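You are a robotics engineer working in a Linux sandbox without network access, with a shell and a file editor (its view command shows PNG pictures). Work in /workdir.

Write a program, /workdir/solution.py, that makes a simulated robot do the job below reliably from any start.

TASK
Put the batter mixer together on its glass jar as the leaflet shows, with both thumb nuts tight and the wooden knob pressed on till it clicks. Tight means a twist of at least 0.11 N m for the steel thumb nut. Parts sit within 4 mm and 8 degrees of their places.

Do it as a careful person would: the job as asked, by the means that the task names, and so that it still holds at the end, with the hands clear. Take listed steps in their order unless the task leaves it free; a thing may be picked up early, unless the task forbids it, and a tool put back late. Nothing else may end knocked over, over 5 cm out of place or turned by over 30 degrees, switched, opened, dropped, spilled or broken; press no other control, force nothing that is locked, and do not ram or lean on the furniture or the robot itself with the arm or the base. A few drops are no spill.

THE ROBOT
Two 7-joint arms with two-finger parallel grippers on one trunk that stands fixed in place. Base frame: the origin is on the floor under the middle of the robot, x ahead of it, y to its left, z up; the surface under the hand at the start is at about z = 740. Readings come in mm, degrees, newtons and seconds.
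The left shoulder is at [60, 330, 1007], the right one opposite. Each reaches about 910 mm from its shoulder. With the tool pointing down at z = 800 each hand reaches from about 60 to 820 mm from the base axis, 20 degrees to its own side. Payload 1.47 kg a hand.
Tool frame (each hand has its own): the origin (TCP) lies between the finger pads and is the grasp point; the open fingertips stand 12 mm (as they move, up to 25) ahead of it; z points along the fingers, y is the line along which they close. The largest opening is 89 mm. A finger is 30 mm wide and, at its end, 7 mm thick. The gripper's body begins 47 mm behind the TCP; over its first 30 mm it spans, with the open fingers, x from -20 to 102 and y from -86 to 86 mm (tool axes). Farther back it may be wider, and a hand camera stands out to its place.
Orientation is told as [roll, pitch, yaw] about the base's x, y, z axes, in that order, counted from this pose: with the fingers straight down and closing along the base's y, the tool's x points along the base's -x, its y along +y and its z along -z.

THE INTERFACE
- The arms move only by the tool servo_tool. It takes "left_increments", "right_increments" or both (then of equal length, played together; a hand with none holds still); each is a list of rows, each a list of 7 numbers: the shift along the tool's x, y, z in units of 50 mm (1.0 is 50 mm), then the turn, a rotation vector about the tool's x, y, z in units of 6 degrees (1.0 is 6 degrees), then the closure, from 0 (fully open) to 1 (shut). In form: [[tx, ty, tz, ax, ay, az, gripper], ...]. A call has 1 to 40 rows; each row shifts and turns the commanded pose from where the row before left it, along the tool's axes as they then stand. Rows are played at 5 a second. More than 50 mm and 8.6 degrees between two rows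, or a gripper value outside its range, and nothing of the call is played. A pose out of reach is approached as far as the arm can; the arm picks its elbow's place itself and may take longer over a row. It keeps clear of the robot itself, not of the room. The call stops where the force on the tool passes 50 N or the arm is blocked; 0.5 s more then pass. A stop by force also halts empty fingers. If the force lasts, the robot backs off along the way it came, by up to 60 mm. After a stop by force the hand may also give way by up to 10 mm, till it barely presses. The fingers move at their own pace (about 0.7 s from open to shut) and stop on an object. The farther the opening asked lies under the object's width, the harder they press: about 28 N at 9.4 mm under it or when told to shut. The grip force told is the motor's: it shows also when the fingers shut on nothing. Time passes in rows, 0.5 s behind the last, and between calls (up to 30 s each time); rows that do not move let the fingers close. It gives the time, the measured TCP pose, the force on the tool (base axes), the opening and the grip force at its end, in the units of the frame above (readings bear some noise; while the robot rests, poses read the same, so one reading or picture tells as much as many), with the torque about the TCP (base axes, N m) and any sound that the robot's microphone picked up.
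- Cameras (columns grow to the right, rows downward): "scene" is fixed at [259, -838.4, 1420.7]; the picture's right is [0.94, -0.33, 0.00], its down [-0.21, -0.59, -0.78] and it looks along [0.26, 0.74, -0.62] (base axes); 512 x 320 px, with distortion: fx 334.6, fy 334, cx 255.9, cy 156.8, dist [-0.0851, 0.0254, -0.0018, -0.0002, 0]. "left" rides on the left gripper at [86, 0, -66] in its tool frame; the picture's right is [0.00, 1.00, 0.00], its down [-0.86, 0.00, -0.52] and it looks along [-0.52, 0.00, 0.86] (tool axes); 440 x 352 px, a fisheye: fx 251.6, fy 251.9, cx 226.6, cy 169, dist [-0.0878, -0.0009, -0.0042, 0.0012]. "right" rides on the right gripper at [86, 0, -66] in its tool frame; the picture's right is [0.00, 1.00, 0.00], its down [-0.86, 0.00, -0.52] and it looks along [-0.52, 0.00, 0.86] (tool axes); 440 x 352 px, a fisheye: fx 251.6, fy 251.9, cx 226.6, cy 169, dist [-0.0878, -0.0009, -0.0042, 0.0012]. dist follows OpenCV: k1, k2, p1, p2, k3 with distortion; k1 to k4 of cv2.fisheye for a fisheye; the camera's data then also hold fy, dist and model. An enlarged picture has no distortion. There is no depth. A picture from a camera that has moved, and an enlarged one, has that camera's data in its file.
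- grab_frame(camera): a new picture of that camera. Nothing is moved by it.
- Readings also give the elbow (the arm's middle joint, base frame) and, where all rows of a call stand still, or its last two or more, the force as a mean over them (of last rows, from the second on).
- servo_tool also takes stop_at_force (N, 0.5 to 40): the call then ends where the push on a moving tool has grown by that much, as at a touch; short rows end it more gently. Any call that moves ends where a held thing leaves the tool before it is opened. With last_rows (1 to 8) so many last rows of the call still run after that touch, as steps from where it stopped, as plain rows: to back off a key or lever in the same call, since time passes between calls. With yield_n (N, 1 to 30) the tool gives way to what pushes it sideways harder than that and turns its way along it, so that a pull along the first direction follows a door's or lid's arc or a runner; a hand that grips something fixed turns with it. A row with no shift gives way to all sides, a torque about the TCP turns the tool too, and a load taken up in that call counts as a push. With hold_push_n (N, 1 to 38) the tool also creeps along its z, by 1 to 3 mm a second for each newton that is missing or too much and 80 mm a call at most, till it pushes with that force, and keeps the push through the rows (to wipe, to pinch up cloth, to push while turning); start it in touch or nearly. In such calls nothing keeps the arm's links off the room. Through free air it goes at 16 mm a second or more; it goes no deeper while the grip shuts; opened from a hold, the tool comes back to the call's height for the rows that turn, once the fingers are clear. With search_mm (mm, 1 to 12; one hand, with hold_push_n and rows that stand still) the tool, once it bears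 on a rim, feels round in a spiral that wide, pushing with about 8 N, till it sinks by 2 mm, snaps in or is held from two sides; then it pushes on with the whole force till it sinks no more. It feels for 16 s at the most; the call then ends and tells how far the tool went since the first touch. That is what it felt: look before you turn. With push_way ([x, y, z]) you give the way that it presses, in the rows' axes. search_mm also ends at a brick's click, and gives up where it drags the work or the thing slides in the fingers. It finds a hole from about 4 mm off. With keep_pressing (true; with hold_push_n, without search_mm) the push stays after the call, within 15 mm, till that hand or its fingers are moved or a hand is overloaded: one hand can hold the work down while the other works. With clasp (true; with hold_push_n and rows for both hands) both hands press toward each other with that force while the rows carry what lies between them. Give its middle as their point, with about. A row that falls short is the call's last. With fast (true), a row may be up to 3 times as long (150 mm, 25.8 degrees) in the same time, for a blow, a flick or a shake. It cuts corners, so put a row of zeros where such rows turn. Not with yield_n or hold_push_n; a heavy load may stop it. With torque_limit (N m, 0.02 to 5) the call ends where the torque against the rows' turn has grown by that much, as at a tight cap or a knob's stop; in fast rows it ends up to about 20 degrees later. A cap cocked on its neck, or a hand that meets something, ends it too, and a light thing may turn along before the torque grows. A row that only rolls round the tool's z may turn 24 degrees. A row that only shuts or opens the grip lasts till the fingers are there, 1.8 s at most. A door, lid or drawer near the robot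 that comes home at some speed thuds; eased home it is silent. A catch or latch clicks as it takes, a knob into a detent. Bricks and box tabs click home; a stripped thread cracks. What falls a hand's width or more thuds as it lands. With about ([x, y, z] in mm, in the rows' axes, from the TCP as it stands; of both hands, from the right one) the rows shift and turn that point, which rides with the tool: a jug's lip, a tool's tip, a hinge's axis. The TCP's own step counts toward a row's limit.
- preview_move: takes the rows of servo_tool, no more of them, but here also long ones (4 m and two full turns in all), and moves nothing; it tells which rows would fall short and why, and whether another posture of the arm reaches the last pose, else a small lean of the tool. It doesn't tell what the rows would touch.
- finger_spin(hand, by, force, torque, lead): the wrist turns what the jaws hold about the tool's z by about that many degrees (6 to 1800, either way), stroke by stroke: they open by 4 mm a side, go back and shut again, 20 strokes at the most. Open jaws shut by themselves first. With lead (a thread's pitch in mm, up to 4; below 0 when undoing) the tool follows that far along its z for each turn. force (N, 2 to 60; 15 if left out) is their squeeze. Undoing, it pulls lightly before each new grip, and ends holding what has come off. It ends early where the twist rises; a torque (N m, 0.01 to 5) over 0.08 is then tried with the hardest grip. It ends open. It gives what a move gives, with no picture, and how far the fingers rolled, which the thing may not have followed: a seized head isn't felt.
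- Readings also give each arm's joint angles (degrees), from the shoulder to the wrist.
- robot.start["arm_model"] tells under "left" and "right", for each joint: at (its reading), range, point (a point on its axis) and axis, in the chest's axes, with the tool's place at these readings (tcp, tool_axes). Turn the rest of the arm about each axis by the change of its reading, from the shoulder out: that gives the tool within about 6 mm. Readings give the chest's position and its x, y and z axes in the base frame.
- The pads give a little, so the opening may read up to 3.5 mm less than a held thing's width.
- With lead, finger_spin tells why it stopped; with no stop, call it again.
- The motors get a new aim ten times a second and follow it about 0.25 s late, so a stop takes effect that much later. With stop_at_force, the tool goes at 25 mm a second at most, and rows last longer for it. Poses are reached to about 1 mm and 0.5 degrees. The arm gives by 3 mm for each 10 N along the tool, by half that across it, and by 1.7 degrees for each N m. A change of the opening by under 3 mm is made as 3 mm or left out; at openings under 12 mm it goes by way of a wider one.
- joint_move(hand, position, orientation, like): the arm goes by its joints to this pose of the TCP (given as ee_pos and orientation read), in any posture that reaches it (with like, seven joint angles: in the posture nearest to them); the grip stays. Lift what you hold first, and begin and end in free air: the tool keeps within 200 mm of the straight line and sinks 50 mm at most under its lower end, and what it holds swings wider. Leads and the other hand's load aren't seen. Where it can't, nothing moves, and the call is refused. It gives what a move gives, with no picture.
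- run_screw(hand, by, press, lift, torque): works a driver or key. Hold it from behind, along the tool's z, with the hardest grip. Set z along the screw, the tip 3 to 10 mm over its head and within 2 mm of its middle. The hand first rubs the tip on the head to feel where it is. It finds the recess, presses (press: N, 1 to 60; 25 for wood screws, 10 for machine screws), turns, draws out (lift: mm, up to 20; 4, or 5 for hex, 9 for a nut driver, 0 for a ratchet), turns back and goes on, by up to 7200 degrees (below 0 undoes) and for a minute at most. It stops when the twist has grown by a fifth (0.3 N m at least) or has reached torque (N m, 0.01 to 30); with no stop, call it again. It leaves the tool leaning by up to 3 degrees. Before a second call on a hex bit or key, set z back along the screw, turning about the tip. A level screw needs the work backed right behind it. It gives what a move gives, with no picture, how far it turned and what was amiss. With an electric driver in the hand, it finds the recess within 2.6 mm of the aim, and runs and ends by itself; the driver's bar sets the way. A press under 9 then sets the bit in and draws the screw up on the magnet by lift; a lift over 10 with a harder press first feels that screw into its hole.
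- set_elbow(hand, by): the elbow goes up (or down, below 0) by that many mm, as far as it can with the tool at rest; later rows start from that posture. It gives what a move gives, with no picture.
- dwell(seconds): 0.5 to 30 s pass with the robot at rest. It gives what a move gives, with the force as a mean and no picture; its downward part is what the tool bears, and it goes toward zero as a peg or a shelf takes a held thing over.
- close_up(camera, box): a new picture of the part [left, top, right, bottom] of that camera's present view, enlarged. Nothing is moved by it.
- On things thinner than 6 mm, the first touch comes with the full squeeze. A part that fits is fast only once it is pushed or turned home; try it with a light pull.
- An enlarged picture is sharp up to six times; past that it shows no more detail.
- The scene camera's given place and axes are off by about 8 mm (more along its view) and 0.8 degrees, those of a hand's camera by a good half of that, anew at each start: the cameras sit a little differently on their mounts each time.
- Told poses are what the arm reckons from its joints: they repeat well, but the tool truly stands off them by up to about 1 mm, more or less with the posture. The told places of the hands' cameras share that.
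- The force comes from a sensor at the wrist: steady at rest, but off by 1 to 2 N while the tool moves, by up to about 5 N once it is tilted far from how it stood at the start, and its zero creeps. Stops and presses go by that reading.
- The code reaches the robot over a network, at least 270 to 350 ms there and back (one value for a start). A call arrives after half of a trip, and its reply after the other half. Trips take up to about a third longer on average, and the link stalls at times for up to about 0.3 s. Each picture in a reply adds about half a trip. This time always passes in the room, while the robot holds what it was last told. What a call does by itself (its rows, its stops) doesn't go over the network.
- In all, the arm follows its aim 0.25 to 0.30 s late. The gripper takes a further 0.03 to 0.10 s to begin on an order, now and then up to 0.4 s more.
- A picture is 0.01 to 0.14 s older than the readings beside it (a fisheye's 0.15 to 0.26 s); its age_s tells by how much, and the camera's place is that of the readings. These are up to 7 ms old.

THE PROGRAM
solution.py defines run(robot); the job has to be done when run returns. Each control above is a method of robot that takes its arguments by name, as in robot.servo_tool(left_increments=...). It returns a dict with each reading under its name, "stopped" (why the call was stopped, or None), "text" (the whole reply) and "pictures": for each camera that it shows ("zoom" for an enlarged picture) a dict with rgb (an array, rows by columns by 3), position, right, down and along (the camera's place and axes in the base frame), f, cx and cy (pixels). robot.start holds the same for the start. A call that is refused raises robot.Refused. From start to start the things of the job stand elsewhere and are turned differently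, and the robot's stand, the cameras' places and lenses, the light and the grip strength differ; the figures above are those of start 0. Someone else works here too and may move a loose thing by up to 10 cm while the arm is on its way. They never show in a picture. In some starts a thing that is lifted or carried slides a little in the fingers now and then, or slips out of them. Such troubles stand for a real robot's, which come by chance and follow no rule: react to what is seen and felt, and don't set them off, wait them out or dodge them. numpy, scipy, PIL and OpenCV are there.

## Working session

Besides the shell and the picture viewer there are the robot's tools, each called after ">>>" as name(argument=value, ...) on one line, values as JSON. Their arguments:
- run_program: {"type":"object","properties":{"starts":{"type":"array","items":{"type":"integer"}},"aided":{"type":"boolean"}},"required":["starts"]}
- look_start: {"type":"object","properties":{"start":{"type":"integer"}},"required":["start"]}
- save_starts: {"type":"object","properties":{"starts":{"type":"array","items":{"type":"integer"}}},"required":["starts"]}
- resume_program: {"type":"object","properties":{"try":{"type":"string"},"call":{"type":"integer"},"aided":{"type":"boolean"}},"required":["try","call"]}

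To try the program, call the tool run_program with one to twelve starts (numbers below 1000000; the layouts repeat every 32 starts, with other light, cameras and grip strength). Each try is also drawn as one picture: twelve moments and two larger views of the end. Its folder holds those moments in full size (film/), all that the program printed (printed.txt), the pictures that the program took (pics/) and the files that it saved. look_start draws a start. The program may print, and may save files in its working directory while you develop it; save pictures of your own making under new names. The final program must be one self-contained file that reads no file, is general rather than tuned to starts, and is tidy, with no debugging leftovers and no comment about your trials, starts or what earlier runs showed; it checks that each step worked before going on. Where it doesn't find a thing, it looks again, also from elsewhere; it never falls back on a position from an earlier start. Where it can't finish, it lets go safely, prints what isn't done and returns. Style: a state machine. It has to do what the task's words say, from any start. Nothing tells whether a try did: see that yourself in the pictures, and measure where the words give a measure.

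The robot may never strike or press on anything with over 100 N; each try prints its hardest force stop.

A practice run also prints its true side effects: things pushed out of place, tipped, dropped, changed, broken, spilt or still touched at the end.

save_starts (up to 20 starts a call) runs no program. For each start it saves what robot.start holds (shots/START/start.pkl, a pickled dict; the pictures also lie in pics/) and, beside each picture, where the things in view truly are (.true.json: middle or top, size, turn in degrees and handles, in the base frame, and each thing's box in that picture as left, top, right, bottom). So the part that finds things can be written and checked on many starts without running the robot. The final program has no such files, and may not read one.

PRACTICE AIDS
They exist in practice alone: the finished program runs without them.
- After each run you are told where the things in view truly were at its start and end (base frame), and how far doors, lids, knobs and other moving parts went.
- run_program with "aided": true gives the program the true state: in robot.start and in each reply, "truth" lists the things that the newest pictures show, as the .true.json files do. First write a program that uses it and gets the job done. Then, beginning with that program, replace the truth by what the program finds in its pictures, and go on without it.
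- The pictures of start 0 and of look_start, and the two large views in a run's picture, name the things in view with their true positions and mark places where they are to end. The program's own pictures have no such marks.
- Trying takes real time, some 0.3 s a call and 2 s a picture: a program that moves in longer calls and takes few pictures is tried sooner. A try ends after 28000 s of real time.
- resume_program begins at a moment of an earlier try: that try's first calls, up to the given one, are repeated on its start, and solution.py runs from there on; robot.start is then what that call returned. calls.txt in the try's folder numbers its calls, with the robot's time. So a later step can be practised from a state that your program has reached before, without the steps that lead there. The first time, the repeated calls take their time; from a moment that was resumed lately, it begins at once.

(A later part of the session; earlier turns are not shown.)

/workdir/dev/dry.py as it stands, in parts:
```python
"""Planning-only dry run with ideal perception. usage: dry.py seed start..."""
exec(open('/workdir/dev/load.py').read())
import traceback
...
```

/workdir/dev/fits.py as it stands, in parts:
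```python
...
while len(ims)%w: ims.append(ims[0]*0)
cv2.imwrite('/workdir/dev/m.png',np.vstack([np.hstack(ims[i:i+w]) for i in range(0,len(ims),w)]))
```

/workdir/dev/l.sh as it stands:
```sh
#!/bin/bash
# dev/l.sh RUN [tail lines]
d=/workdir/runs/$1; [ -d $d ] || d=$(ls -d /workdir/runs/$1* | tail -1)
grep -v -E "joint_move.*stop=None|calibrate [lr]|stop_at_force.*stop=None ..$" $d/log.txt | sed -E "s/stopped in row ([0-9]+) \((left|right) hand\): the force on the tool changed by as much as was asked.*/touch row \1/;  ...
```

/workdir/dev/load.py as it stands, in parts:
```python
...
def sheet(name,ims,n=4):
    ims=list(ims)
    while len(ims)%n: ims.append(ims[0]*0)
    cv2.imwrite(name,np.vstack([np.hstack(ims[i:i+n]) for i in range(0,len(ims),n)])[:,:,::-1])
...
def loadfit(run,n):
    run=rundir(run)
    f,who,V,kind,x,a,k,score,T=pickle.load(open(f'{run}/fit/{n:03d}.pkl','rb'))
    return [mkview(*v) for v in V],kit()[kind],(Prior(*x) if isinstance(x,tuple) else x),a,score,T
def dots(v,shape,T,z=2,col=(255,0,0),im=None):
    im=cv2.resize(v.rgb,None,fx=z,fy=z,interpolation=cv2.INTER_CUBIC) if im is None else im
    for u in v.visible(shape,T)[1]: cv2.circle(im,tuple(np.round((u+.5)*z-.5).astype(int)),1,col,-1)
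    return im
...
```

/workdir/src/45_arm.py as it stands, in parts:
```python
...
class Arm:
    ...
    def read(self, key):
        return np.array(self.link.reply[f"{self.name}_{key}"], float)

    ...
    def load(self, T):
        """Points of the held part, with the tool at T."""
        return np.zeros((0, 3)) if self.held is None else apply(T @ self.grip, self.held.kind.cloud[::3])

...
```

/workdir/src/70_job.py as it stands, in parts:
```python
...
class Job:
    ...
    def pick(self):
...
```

```bash
cd /workdir; cat /tmp/dry_a.txt | cut -c1-330; for s in 5 12 13 14 15 16 20 23; do echo start $s; grep calibrated runs/033_start$s/log.txt | cut -c1-190; done
```

```text
13 0 OK  calls 524 t 1014 cpu 169 ['pin', 'held', 'held']
14 0 OK  calls 536 t 1038 cpu 105 ['held', 'held']
15 0 FAIL brass gear 2 calls 247 t 460 cpu 41 ['pin', '!!brass gear 2:plan:no grasp reaches the brass gear', '!!brass gear 2:plan:no grasp reaches the brass gear', '!!brass gear 2:plan:no grasp reaches the brass gear', '!!brass gear 2:plan:no grasp reaches the brass gear']
16 0 OK  calls 583 t 1132 cpu 164 ['held', 'park:thumb nut 2', 'held', 'park:knob']
20 0 OK  calls 534 t 1022 cpu 232 ['held', 'held']
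27 0 OK  calls 547 t 1053 cpu 107 ['park:brass gear 2', 'held', 'held']
28 0 OK  calls 530 t 1010 cpu 79 ['held', 'held']
29 0 OK  calls 513 t 984 cpu 105 ['held', 'held']
31 0 OK  calls 545 t 1044 cpu 72 ['pin', 'park:brass gear 1', 'held', 'held']
0 0 OK  calls 542 t 1025 cpu 110 ['held', 'held']
9 0 OK  calls 542 t 1060 cpu 100 ['held', 'held']
10 0 OK  calls 532 t 1033 cpu 121 ['held', 'held']
18 0 OK  calls 521 t 994 cpu 108 ['held', 'held']
19 0 OK  calls 544 t 1041 cpu 90 ['held', 'held', 'park:knob']
21 0 OK  calls 528 t 1011 cpu 101 ['held', 'held']
22 0 OK  calls 527 t 1020 cpu 84 ['held', 'held']
24 0 OK  calls 542 t 1068 cpu 97 ['held', 'held', 'park:knob']
25 0 OK  calls 541 t 1012 cpu 82 ['held', '!!thumb nut 2:tighten.__enter__:no free way for the right arm', 'held']
26 0 OK  calls 558 t 1126 cpu 79 ['!!thumb nut 1:tighten.__enter__:no free way for the left arm', 'held', 'held', 'park:knob']
30 0 OK  calls 539 t 1053 cpu 75 ['pin', 'held', 'held', 'park:knob']
start 5
  calibrated 9 [ 2.39 -0.87 -3.22] [ 0.11  0.45 -0.29] [-0.   -0.   -0.02  0.13  0.01 -0.07  0.09] [478.25 246.15 757.36] stray 0.16 a=0.76
  calibrated 10 [-2.95  1.36  2.89] [-0.35  0.37 -0.37] [-0.   -0.13  0.15  0.07  0.    0.09 -0.11] [ 518.16 -180.59  764.85] stray 0.26 a=0.40
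  calibrated 10 [-3.99  1.79  4.59] [-0.29  0.66 -0.27] [ 0.   -0.01 -0.06  0.3   0.06 -0.   -0.12] [ 517.05 -181.19  760.72] stray 0.27 a=0.36
  calibrated 9 [-2.15  0.71  4.62] [-0.38  0.25  0.5 ] [ 0.    0.21 -0.03 -0.01  0.11  0.06  0.04] [ 517.68 -180.62  762.01] stray 0.40 a=0.40
  calibrated 8 [-2.79  0.97 13.43] [-0.37  0.46  0.19] [-0.    0.01  0.09 -0.02  0.03  0.07 -0.03] [ 519.73 -179.53  760.34] stray 0.25 a=0.81
start 12
  calibrated 10 [-0.65 -1.16 -4.99] [ 0.48  0.24 -0.03] [ 0.    0.02  0.04 -0.06 -0.07 -0.07  0.03] [460.91 155.14 757.52] stray 0.28 a=0.75
  calibrated 10 [ 0.93 -2.23  3.3 ] [-0.45  0.25  0.02] [-0.   -0.04  0.05  0.08 -0.05  0.03 -0.02] [ 618.11 -180.07  761.14] stray 0.40 a=0.38
  calibrated 10 [ 1.21 -1.51  9.6 ] [-0.42  0.22  0.33] [-0.   -0.07  0.04  0.    0.04 -0.01  0.04] [ 619.78 -179.61  760.09] stray 0.24 a=0.79
start 13
  calibrated 10 [-2.16 -8.58  2.5 ] [-0.02 -0.02 -0.14] [-0.   -0.06 -0.01  0.02  0.02  0.01  0.03] [678.13 372.31 758.25] stray 0.53 a=0.76
  calibrated 10 [ 1.67  6.92 -1.99] [-0.19  0.11  0.68] [-0.    0.01  0.04 -0.03 -0.03  0.01  0.11] [ 570.16 -179.83  759.65] stray 0.29 a=0.86
start 14
  calibrated 10 [-0.78  1.74 -0.88] [-0.39  0.    0.23] [-0.    0.08 -0.06  0.    0.05 -0.04 -0.03] [372.83 335.98 757.56] stray 0.34 a=0.79
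  calibrated 10 [-4.61 -1.57  3.97] [-0.39 -0.51 -0.18] [ 0.    0.04  0.04  0.01  0.01 -0.02  0.01] [ 469.74 -129.27  759.13] stray 0.25 a=0.84
start 15
  calibrated 10 [7.13 3.38 0.35] [ 0.09  0.08 -0.21] [ 0.   -0.02 -0.05 -0.08 -0.02  0.01  0.02] [511.62 202.3  758.32] stray 0.35 a=0.76
  calibrated 10 [-3.46 -2.21  6.57] [-0.27 -0.48 -0.16] [-0.    0.02 -0.02  0.02 -0.06 -0.01  0.  ] [ 569.9  -230.97  759.67] stray 0.41 a=0.88
start 16
  calibrated 9 [ 4.19  2.8  -7.22] [ 0.15 -0.31 -0.22] [ 0.    0.02 -0.   -0.03 -0.03 -0.04 -0.01] [409.82 274.22 758.08] stray 0.20 a=0.77
  calibrated 10 [2.19 1.52 1.32] [-0.09 -0.08  0.02] [-0.    0.1   0.   -0.05 -0.01 -0.03  0.02] [ 570.18 -179.15  758.74] stray 0.34 a=0.90
start 20
  calibrated 9 [ 5.51  1.79 12.26] [-0.22 -0.13  0.08] [-0.   -0.1   0.02  0.09  0.07 -0.04 -0.03] [ 419.69 -280.09  760.62] stray 0.82 a=0.87
  calibrated 10 [ 3.64 -0.88 -8.67] [-0.39  0.11  0.21] [-0.    0.04 -0.12 -0.03  0.09 -0.14  0.04] [ 420.4  -280.1   759.42] stray 0.31 a=0.85
start 23
  calibrated 10 [-5.19 -1.58 -3.47] [-0.04  0.13 -0.08] [-0.   -0.02 -0.   -0.01 -0.    0.01  0.05] [330.94 266.89 757.91] stray 0.22 a=0.77
  calibrated 10 [ 2.84 -2.21  2.33] [0.06 0.17 0.44] [-0.   -0.25 -0.12 -0.02 -0.01 -0.02  0.07] [ 470.4  -131.53  759.73] stray 0.37 a=0.85
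```

```bash
cd /workdir && dev/l.sh 033_start5 2000 230 | grep -E "calibrate r|calibrated|stock|identify|^!!" | cut -c1-420 | head -30; grep -E "calibrate r" runs/033_start5/log.txt | head -10
```

```text
 stock plate 476,251; red gear 498,-375; bridge 523,-179; crank 678,-264; brass gear 672,-1; brass gear 650,115; beater 665,301; beater 672,226; thumb nut 613,-267; thumb nut 617,-340; knob 639,-81; stand 602,279; stand 602,195; j
 calibrated 9 [2.39 -0.87 -3.22] [0.11 0.45 -0.29] [-0. -0. -0.02 0.13 0.01 -0.07 0.09] [478.25 246.15 757.36] stray 0.16 a=0.76
 calibrated 10 [-2.95 1.36 2.89] [-0.35 0.37 -0.37] [-0. -0.13 0.15 0.07 0. 0.09 -0.11] [518.16 -180.59 764.85] stray 0.26 a=0.40
!! ['calibrate'] the right camera's views of the bridge do not agree
 stock plate 478,247; red gear 497,-376; bridge 525,-182; crank 680,-267; brass gear 650,113; brass gear 667,-2; beater 674,221; beater 666,295; thumb nut 617,-273; thumb nut 621,-347; knob 643,-84; stand 606,189; stand 605,275; j
 calibrated 10 [-3.99 1.79 4.59] [-0.29 0.66 -0.27] [0. -0.01 -0.06 0.3 0.06 -0. -0.12] [517.05 -181.19 760.72] stray 0.27 a=0.36
!! ['calibrate'] the right camera's views of the bridge do not agree
 stock plate 478,246; red gear 497,-373; bridge 527,-173; crank 678,-261; brass gear 651,112; brass gear 668,-10; beater 666,297; beater 673,220; thumb nut 615,-338; thumb nut 612,-266; knob 642,-85; stand 604,275; stand 604,190; 
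 calibrated 9 [-2.15 0.71 4.62] [-0.38 0.25 0.5 ] [0. 0.21 -0.03 -0.01 0.11 0.06 0.04] [517.68 -180.62 762.01] stray 0.40 a=0.40
!! ['calibrate'] the right camera's views of the bridge do not agree
 stock plate 478,246; red gear 497,-374; bridge 524,-180; crank 678,-264; brass gear 650,110; brass gear 673,-6; beater 665,296; beater 674,221; thumb nut 612,-267; thumb nut 616,-340; knob 642,-86; stand 604,275; stand 604,190; j
 calibrated 8 [-2.79 0.97 13.43] [-0.37 0.46 0.19] [-0. 0.01 0.09 -0.02 0.03 0.07 -0.03] [519.73 -179.53 760.34] stray 0.25 a=0.81
 fit51 identify l beater a=0.53 core [666.06 296.31 766.33] tilt 93.4 yaw 105.6
 fit52 identify l beater a=0.41 core [675.45 220.75 759.21] tilt 94.0 yaw 164.7
 fit53 identify l stand a=0.46 core [603.94 274.85 763.07] tilt 0.8 yaw -2.2
 fit64 identify l beater a=0.42 core [675.34 220.53 758.06] tilt 92.0 yaw 164.3
!! ['find', 'refute'] the beater is not where it seemed to be
 stock rails 520,-180; plate 478,247; red gear 490,-372; bridge 521,-180; crank 674,-263; brass gear 650,112; brass gear 667,-2; beater 664,187; thumb nut 607,-270; thumb nut 610,-341; knob 642,-85; stand 604,276; stand 605,190; j
 fit65 identify l brass gear a=0.78 core [650.94 112.75 757.03] tilt 0.6 yaw 82.7
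 fit66 identify l beater a=0.28 core [667.32 186.64 754.74] tilt 90.3 yaw -13.9
!! ['find', 'refute'] the beater is not where it seemed to be
 stock rails 520,-180; plate 479,246; red gear 491,-373; bridge 520,-178; crank 672,-264; brass gear 650,112; brass gear 667,-10; beater 674,221; thumb nut 607,-338; thumb nut 604,-266; knob 642,-86; stand 604,275; stand 605,190; 
 fit67 identify l beater a=0.38 core [675.03 220.44 759.96] tilt 92.7 yaw 165.2
!! ['find', 'refute'] the beater is not where it seemed to be
 stock rails 520,-180; plate 478,246; red gear 490,-372; bridge 520,-180; crank 672,-264; brass gear 673,-6; brass gear 650,110; beater 654,148; thumb nut 604,-267; thumb nut 608,-339; knob 642,-86; stand 604,275; stand 604,191; j
 fit68 identify l brass gear a=0.81 core [651.13 112.92 757.15] tilt 0.5 yaw 82.7
 fit69 identify l beater a=0.13 core [667.27 162.34 772.44] tilt 105.7 yaw 6.0
!! ['find', 'refute'] the beater is not where it seemed to be
 stock rails 520,-180; plate 478,247; red gear 490,-372; bridge 521,-180; crank 674,-264; brass gear 650,112; brass gear 673,-3; beater 277,177; thumb nut 607,-270; thumb nut 609,-341; knob 643,-85; stand 604,276; stand 605,190; j
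 fit70 identify l beater a=0.11 core [283.08 164.37 750.06] tilt 103.0 yaw 91.4
  fit11 calibrate r bridge a=0.55 core [ 521.05 -185.18  763.15] tilt 17.6 yaw 90.1
  fit12 calibrate r bridge a=0.57 core [ 519.04 -185.79  764.08] tilt 14.0 yaw 89.3
  fit13 calibrate r bridge a=0.48 core [ 520.01 -182.15  765.9 ] tilt 12.6 yaw 90.9
  fit14 calibrate r bridge a=0.64 core [ 515.67 -178.13  766.64] tilt 2.7 yaw 90.2
  fit15 calibrate r bridge a=0.47 core [ 519.94 -174.09  767.66] tilt 14.3 yaw 91.2
  fit16 calibrate r bridge a=0.54 core [ 521.67 -179.04  763.86] tilt 17.5 yaw 90.6
  fit17 calibrate r bridge a=0.42 core [ 521.29 -185.23  764.35] tilt 16.4 yaw 89.2
  fit18 calibrate r bridge a=0.43 core [ 519.65 -189.    772.78] tilt 7.8 yaw 89.7
  fit19 calibrate r bridge a=0.53 core [ 520.87 -185.45  768.05] tilt 13.8 yaw 91.0
  fit20 calibrate r bridge a=0.59 core [ 523.8  -182.13  763.6 ] tilt 18.0 yaw 89.5
```

```bash
cd /workdir && for s in 14 16 23; do echo "=== $s"; dev/l.sh 033_start$s 3000 175 | sed -n '/beater 1: find/,$p' | grep -v -E "^ stock|: choose|: calibrate|off (left|right) \[.{0,20}\] 0\.[0-9] at" | head -52; done
```

```text
=== 14
== #84 t=206 real=284 beater 1: find
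 fit21 identify l beater a=0.56 core [585.37 164.75 771.2 ] tilt 106.4 yaw 50.7
== #89 t=223 real=306 beater 1: plan
 plan left cost 3.2 gcost 0.0 tilt 1 side 50 pitch 105 g [-5.36 0. 43.56] room 10.3 open 11 6.5s
== #89 t=223 real=321 beater 1: pick
 fit22 take l beater a=0.49 core [585.19 165.11 771.23] tilt 106.5 yaw 50.2 d [-0.18 0.36 0.04] r [0.05 -0.14 -0.22]
 fit23 held l beater a=0.56 core [585.08 164.7 816.72] d [-0.11 -0.06 -0.09] r [0.02 -0.17 -0.48]
== #99 t=249 real=350 beater 1: hand_over
 fit24 held l beater a=0.57 core [349.26 -130.55 888.94] d [0.3 0.08 0.3 ] r [-0.01 0.47 -0.06]
 fit25 take r beater a=0.53 core [349.24 -131.35 889.33] tilt 50.4 yaw -91.0 d [-0.01 -0.8 0.38] r [-0.17 0.58 -0.3 ]
 fit26 held r beater a=0.46 core [349.68 -132.14 888.02] d [-0.02 -0.04 0.04] r [0.03 -0.2 0.25]
== #116 t=291 real=415 beater 1: fit
 refused joint_move was refused: it found no way there; nothing moved
 fit27 inspect r jar a=0.65 core [464.31 70.71 763.83] tilt 0.2 yaw -90.0 d [1.29 -1.69 -0.17] r [-0.14 0.08 0. ]
 fit28 inspect r jar a=0.65 core [464.3 70.71 763.83] tilt 0.2 yaw -90.0
 fit29 held r beater a=0.54 core [449.22 96.75 937.34] d [-0.01 0. 0.03] r [-0.04 0.07 -0.33]
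== #139 t=350 real=502 beater 1: check
 fit30 inspect r jar a=0.62 core [464.4 70.66 764.12] tilt 0.2 yaw -90.0 d [0.05 0.09 0.29] r [0.01 0.04 -0.01]
 fit31 locate r beater a=0.51 core [448.64 96.07 823.69] tilt 0.8 yaw 179.5 d [-0.21 0.56 0.57] r [-0.74 -0.11 -0.4 ]
== #146 t=358 real=517 beater 2: find
 fit32 identify l beater a=0.48 core [576.23 296.3 767.67] tilt 110.8 yaw 71.3
 fit33 identify l stand a=0.64 core [554.55 239.59 763.32] tilt 0.3 yaw 0.3
== #155 t=377 real=546 beater 2: plan
 plan left cost 2.7 gcost 0.7 tilt 13 side -20 pitch 105 g [0. 11.16 42.01] room 11.9 open 11 2.0s
== #155 t=377 real=561 beater 2: pick
 fit34 take l beater a=0.59 core [576.09 296.05 767.52] tilt 111.4 yaw 72.6 d [-0.14 -0.25 -0.15] r [-2.03 1.48 1.08]
 #162 left {saf: 6} pos [565.2 307.1 796.1] F [0.1 0. 0.6] M [-0.03 0.02 0.02] gap 54.0 stop=touch row 12
!! ['pick', 'take'] the fingers met something beside the beater
== #163 t=403 real=583 beater 2: survey
== #195 t=456 real=660 beater 2: find
 fit35 identify l beater a=0.40 core [576.35 295.52 766.25] tilt 107.6 yaw 74.1
!! ['find', 'refute'] the beater is not where it seemed to be
== #202 t=488 real=692 beater 2: survey
== #233 t=543 real=769 beater 2: find
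 fit36 identify l beater a=0.22 core [552.01 310.76 757.05] tilt 92.8 yaw -111.6
!! ['find', 'refute'] the beater is not where it seemed to be
== #240 t=576 real=794 beater 2: survey
== #272 t=631 real=858 beater 2: find
 fit37 identify l beater a=0.39 core [577.19 295.19 771.36] tilt 107.7 yaw 70.5
!! ['find', 'refute'] the beater is not where it seemed to be
== #279 t=666 real=894 beater 2: survey
== #312 t=724 real=969 beater 2: find
 fit38 identify l beater a=0.19 core [669.39 267.19 745.16] tilt 93.8 yaw -76.6
!! ['find', 'refute'] the beater is not where it seemed to be
== #317 t=756 real=994 beater 2: survey
== #350 t=814 real=1098 beater 2: find
 fit39 identify l beater a=0.13 core [418.63 91.13 764.01] tilt 106.8 yaw -31.0
!! ['find', 'refute'] the beater is not where it seemed to be
== #358 t=851 real=1129 beater 2: survey
== #389 t=906 real=1206 beater 2: find
 fit40 identify l beater a=0.23 core [670.66 253.46 744.96] tilt 93.7 yaw -34.4
!! ['find', 'refute'] the beater is not where it seemed to be
=== 16
== #87 t=218 real=285 beater 1: find
 fit21 identify l beater a=0.50 core [609.67 260.18 771.24] tilt 106.4 yaw 74.1
 fit22 identify l stand a=0.64 core [654.6 275.06 764.23] tilt 0.1 yaw -2.5
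== #94 t=233 real=309 beater 1: plan
 plan left cost 9.7 gcost 6.4 tilt 1 side 75 pitch 105 g [-4.48 0. 0.52] room 14.5 open 11 3.7s
== #94 t=233 real=322 beater 1: pick
 fit23 take l beater a=0.38 core [609.76 260.07 771.24] tilt 106.1 yaw 72.9 d [0.09 -0.12 0. ] r [-0.29 -0.15 -0.42]
 fit24 held l beater a=0.39 core [610.44 256.08 785.85] d [-11.83 0.16 3.97] r [0.09 27.27 -0.6 ]
== #104 t=260 real=351 beater 1: hand_over
 fit25 held l beater a=0.33 core [441.87 92.25 949.02] d [0.04 0.01 0.03] r [-0.04 -0.16 -0.05]
 fit26 take r beater a=0.10 core [442.82 94.1 949.99] tilt 50.2 yaw -120.2 d [0.95 1.84 0.97] r [0.65 0.28 0.3 ]
!! ['hand_over', 'take'] the beater has been moved
== #109 t=275 real=382 beater 1: survey
== #143 t=339 real=523 beater 1: hand_over
 fit27 held l beater a=0.41 core [436.61 71.88 957.17] d [-12.13 0.07 10.52] r [-0.02 0.77 -0.18]
 fit28 take r beater a=0.24 core [437.01 71.77 956.74] tilt 50.7 yaw -120.6 d [0.4 -0.11 -0.43] r [-0.02 0.22 -0.31]
!! ['hand_over', 'take'] the beater has been moved
== #149 t=381 real=581 beater 1: survey
== #182 t=442 real=706 beater 1: hand_over
 fit29 held l beater a=0.42 core [434.67 93.09 1028.64] d [0.1 0.06 0.09] r [0.01 0.16 0.09]
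 fit30 take r beater a=0.24 core [435.57 91.91 1025.92] tilt 50.1 yaw -89.1 d [0.9 -1.18 -2.72] r [-0.2 -0.06 0.51]
!! ['hand_over', 'take'] the beater has been moved
== #188 t=482 real=759 beater 1: survey
 #208 left {} pos [451.4 387. 1084.7] F [-0.2 0.3 0.2] M [-0.05 0. -0.01] gap 0.0 stop=stopped in row 17 (left hand): the held thing left the tool; the commanded pose is now t
!! ['survey', 'use', 'go', 'go', '<genexpr>', '<genexpr>', 'leg', 'line', 'line', 'call'] the beater slipped out of the fingers
== #208 t=522 real=810 beater 1: survey
== #241 t=577 real=899 beater 1: find
 fit31 identify l beater a=0.53 core [357.64 427.29 756.67] tilt 90.1 yaw 44.7
== #248 t=612 real=926 beater 1: plan
 plan left cost 5.1 gcost 1.1 tilt 15 side 135 pitch 75 g [-9.71 9.71 42.47] room 30.0 open 11 0.8s
== #248 t=612 real=927 beater 1: pick
 fit32 take l beater a=0.48 core [357.25 427.37 756.86] tilt 89.9 yaw 44.5 d [-0.39 0.07 0.19] r [-0.11 -0.19 0.07]
 fit33 held l beater a=0.44 core [357.05 427.39 802.4 ] d [0.06 0.12 0.16] r [-0.02 -0.39 -0.87]
== #260 t=642 real=952 beater 1: hand_over
 fit34 held l beater a=0.57 core [434.86 77.74 882.54] d [-0.21 0.2 3.06] r [-0.07 3.76 -0.02]
 fit35 take r beater a=0.52 core [435.27 79.43 882.64] tilt 39.7 yaw -37.7 d [0.41 1.69 0.1 ] r [0.86 0.09 -0.14]
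 fit36 held r beater a=0.67 core [435.01 79.72 882.71] d [0.1 0.06 -0.09] r [-0.01 -0.18 -0.92]
== #277 t=679 real=1004 beater 1: fit
 fit37 inspect r jar a=0.69 core [564.99 20.51 763.66] tilt 0.1 yaw -90.1 d [-0.51 -2.01 -0.34] r [0.08 -0.02 -0.07]
 fit38 inspect r jar a=0.69 core [564.99 20.51 763.66] tilt 0.1 yaw -90.1
 fit39 held r beater a=0.47 core [548.97 45. 928.63] d [-1.21 -0.04 7.95] r [-0.11 0.62 0.64]
== #298 t=728 real=1070 beater 1: check
 fit40 inspect r jar a=0.68 core [564.99 21.22 763.49] tilt 0.2 yaw -90.0 d [-0.71 -0. -0.17] r [-0.14 0.23 0.04]
 fit41 locate r beater a=0.61 core [549.58 44.03 822.93] tilt 3.0 yaw -0.0 d [0.56 -3.15 0.44] r [2.92 0.42 -0.13]
== #305 t=736 real=1084 beater 2: find
 fit42 identify l brass gear a=0.81 core [663.57 44.38 757.67] tilt 0.2 yaw 94.3
 fit43 identify l beater a=0.58 core [717.03 74.75 759.45] tilt 92.4 yaw 177.3
== #313 t=756 real=1105 beater 2: plan
 plan none 0.1s
 plan none 0.1s
!! ['plan'] no grasp reaches the beater
== #313 t=756 real=1109 beater 2: find
=== 23
== #81 t=196 real=277 beater 1: find
 fit21 identify l beater a=0.47 core [487.53 327.41 772.32] tilt 92.6 yaw -177.3
 fit22 identify l stand a=0.60 core [554.9 325.09 764.4 ] tilt 0.4 yaw 1.4
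== #89 t=212 real=302 beater 1: plan
 plan left cost 3.0 gcost 0.0 tilt 3 side -1 pitch 90 g [-5.55 0. 45. ] room 30.0 open 11 5.5s
== #89 t=212 real=319 beater 1: pick
 fit23 take l beater a=0.42 core [487.43 327.33 772.36] tilt 92.4 yaw 167.8 d [-0.09 -0.09 0.04] r [0.64 -0.19 -0.06]
 fit24 held l beater a=0.58 core [486.85 327.46 816.87] d [-0.08 -0.16 0.82] r [0.46 -0.27 -0.26]
== #99 t=241 real=348 beater 1: hand_over
 fit25 held l beater a=0.62 core [362.14 -291.37 889.45] d [0.19 -0.11 -0.36] r [0.26 0.11 -0.21]
 fit26 take r beater a=0.57 core [362.18 -291.64 890.54] tilt 49.9 yaw -88.9 d [0.03 -0.27 1.09] r [-0.28 0.01 -0.08]
 fit27 held r beater a=0.51 core [362.3 -291.38 890.57] d [-0.2 -0.02 -0.11] r [-0.02 -0.28 0.14]
== #116 t=284 real=418 beater 1: fit
 fit28 inspect r jar a=0.32 core [464.49 70.24 761.83] tilt 0.2 yaw -90.5 d [-2.24 3.49 -2.17] r [0.02 0.25 -0.53]
 fit29 inspect r jar a=0.57 core [466.67 68.38 764.72] tilt 0.1 yaw -90.5
 fit30 held r beater a=0.51 core [450.67 94.8 936.7 ] d [0.15 -0.06 -0.19] r [-0.01 -0.1 0.72]
== #131 t=322 real=477 beater 1: check
 fit31 inspect r jar a=0.59 core [466.38 68.62 764.43] tilt 0.1 yaw -90.5 d [-0.24 -0.29 -0.28] r [-0.22 0.04 0.02]
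 fit32 locate r beater a=0.53 core [450.01 92.63 823.63] tilt 2.0 yaw 90.0 d [-2.11 0.58 0.19] r [-0.84 -1.76 0.72]
== #138 t=329 real=493 beater 2: find
 fit33 identify l beater a=0.48 core [634.42 217.19 755.89] tilt 90.1 yaw -156.3
== #146 t=351 real=522 beater 2: plan
 plan left cost 10.3 gcost 7.5 tilt 21 side -70 pitch 75 g [-8.66 14.99 6.36] room 9.4 open 11 2.3s
== #146 t=351 real=538 beater 2: pick
 fit34 take l beater a=0.54 core [634.25 217.39 756.07] tilt 90.1 yaw -156.2 d [-0.18 0.2 0.17] r [-0.03 0.03 0.07]
 fit35 held l beater a=0.35 core [650.86 202.86 760.67] d [7.01 0.05 7.57] r [0.06 35.7 -0.25]
== #156 t=377 real=565 beater 2: hand_over
 fit36 held l beater a=0.38 core [332.21 129.77 948.52] d [0.14 0.13 0.06] r [-0.02 0.14 -0.02]
 fit37 take r beater a=0.12 core [332.23 130.25 948.89] tilt 50.1 yaw -20.3 d [0.02 0.48 0.37] r [-0.08 0.14 -0.24]
!! ['hand_over', 'take'] the beater has been moved
== #163 t=400 real=598 beater 2: survey
== #196 t=460 real=719 beater 2: hand_over
 fit38 held l beater a=0.39 core [339.41 128.12 887.22] d [0.11 0.05 0.08] r [-0.01 0.06 -0.17]
 fit39 take r beater a=0.10 core [339.28 128.07 887.29] tilt 50.1 yaw -51.0 d [-0.13 -0.05 0.07] r [0.03 0.42 -0.56]
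!! ['hand_over', 'take'] the beater has been moved
== #202 t=498 real=771 beater 2: survey
== #235 t=558 real=900 beater 2: hand_over
 fit40 held l beater a=0.36 core [332.31 128.53 947.92] d [0.11 0.06 0.07] r [-0.01 0.56 0.11]
 fit41 take r beater a=0.07 core [329.28 127.22 948.18] tilt 51.2 yaw -19.8 d [-3.04 -1.31 0.26] r [0.41 -0.2 -0.11]
!! ['hand_over', 'take'] the beater has been moved
== #241 t=595 real=945 beater 2: survey
== #274 t=654 real=1081 beater 2: hand_over
 fit42 held l beater a=0.37 core [332.24 128.51 948.57] d [0.01 0.03 0.02] r [-0. 0.28 0.06]
 fit43 take r beater a=0.06 core [330.67 131.12 950.86] tilt 50.9 yaw -20.2 d [-1.57 2.61 2.29] r [0.53 -0.3 -0.29]
!! ['hand_over', 'take'] the beater has been moved
== #280 t=692 real=1129 beater 2: survey
 #300 left {} pos [399.1 561.4 1101.7] F [0. 0.6 -0.2] M [-0.08 0. 0. ] gap 0.0 stop=stopped in row 22 (left hand): the held thing left the tool; the commanded pose is now the
!! ['survey', 'use', 'go', 'go', '<genexpr>', '<genexpr>', 'leg', 'line', 'line', 'call'] the beater slipped out of the fingers
== #300 t=732 real=1184 beater 2: survey
 #301 left {} pos [399.1 561.3 1101.6] F [0.3 0.6 -0.1] M [-0.1 0.04 0.01] gap 88.9 stop=None ['heard: thud, thud, thud']
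== #333 t=785 real=1255 beater 2: find
 fit44 identify l beater a=0.10 core [418.51 87.54 764.25] tilt 109.4 yaw -27.8
```

```bash
cd /workdir && cat > dev/pick.py <<'EOF'
"""dev/pick.py run:fit run:fit ... -> first view of each fit with dots, in dev/m.png"""
exec(open('/workdir/dev/load.py').read())
ims=[]
for a in sys.argv[2:]:
    run,n,*i=a.split(':');V,k,x,_,s,T=loadfit(run,int(n));v=V[int(i[0]) if i else 0]
    im=cv2.resize(dots(v,k.shape,T,2) if a[-1]!='-' else v.rgb,(480,480),interpolation=cv2.INTER_AREA);cv2.putText(im,f'{a[4:]} {s:.2f}',(3,16),0,.6,(0,255,255),2);ims.append(im)
sheet('dev/m.png',ims,int(sys.argv[1]))
EOF
python3 dev/pick.py 4 033_start5:64 033_start5:64:1 033_start14:32 033_start14:35 033_start14:34 033_start16:21 033_start16:24 033_start16:43 033_start23:33 033_start23:33:1 033_start23:35 033_start23:37
```

```text
(no output)
```

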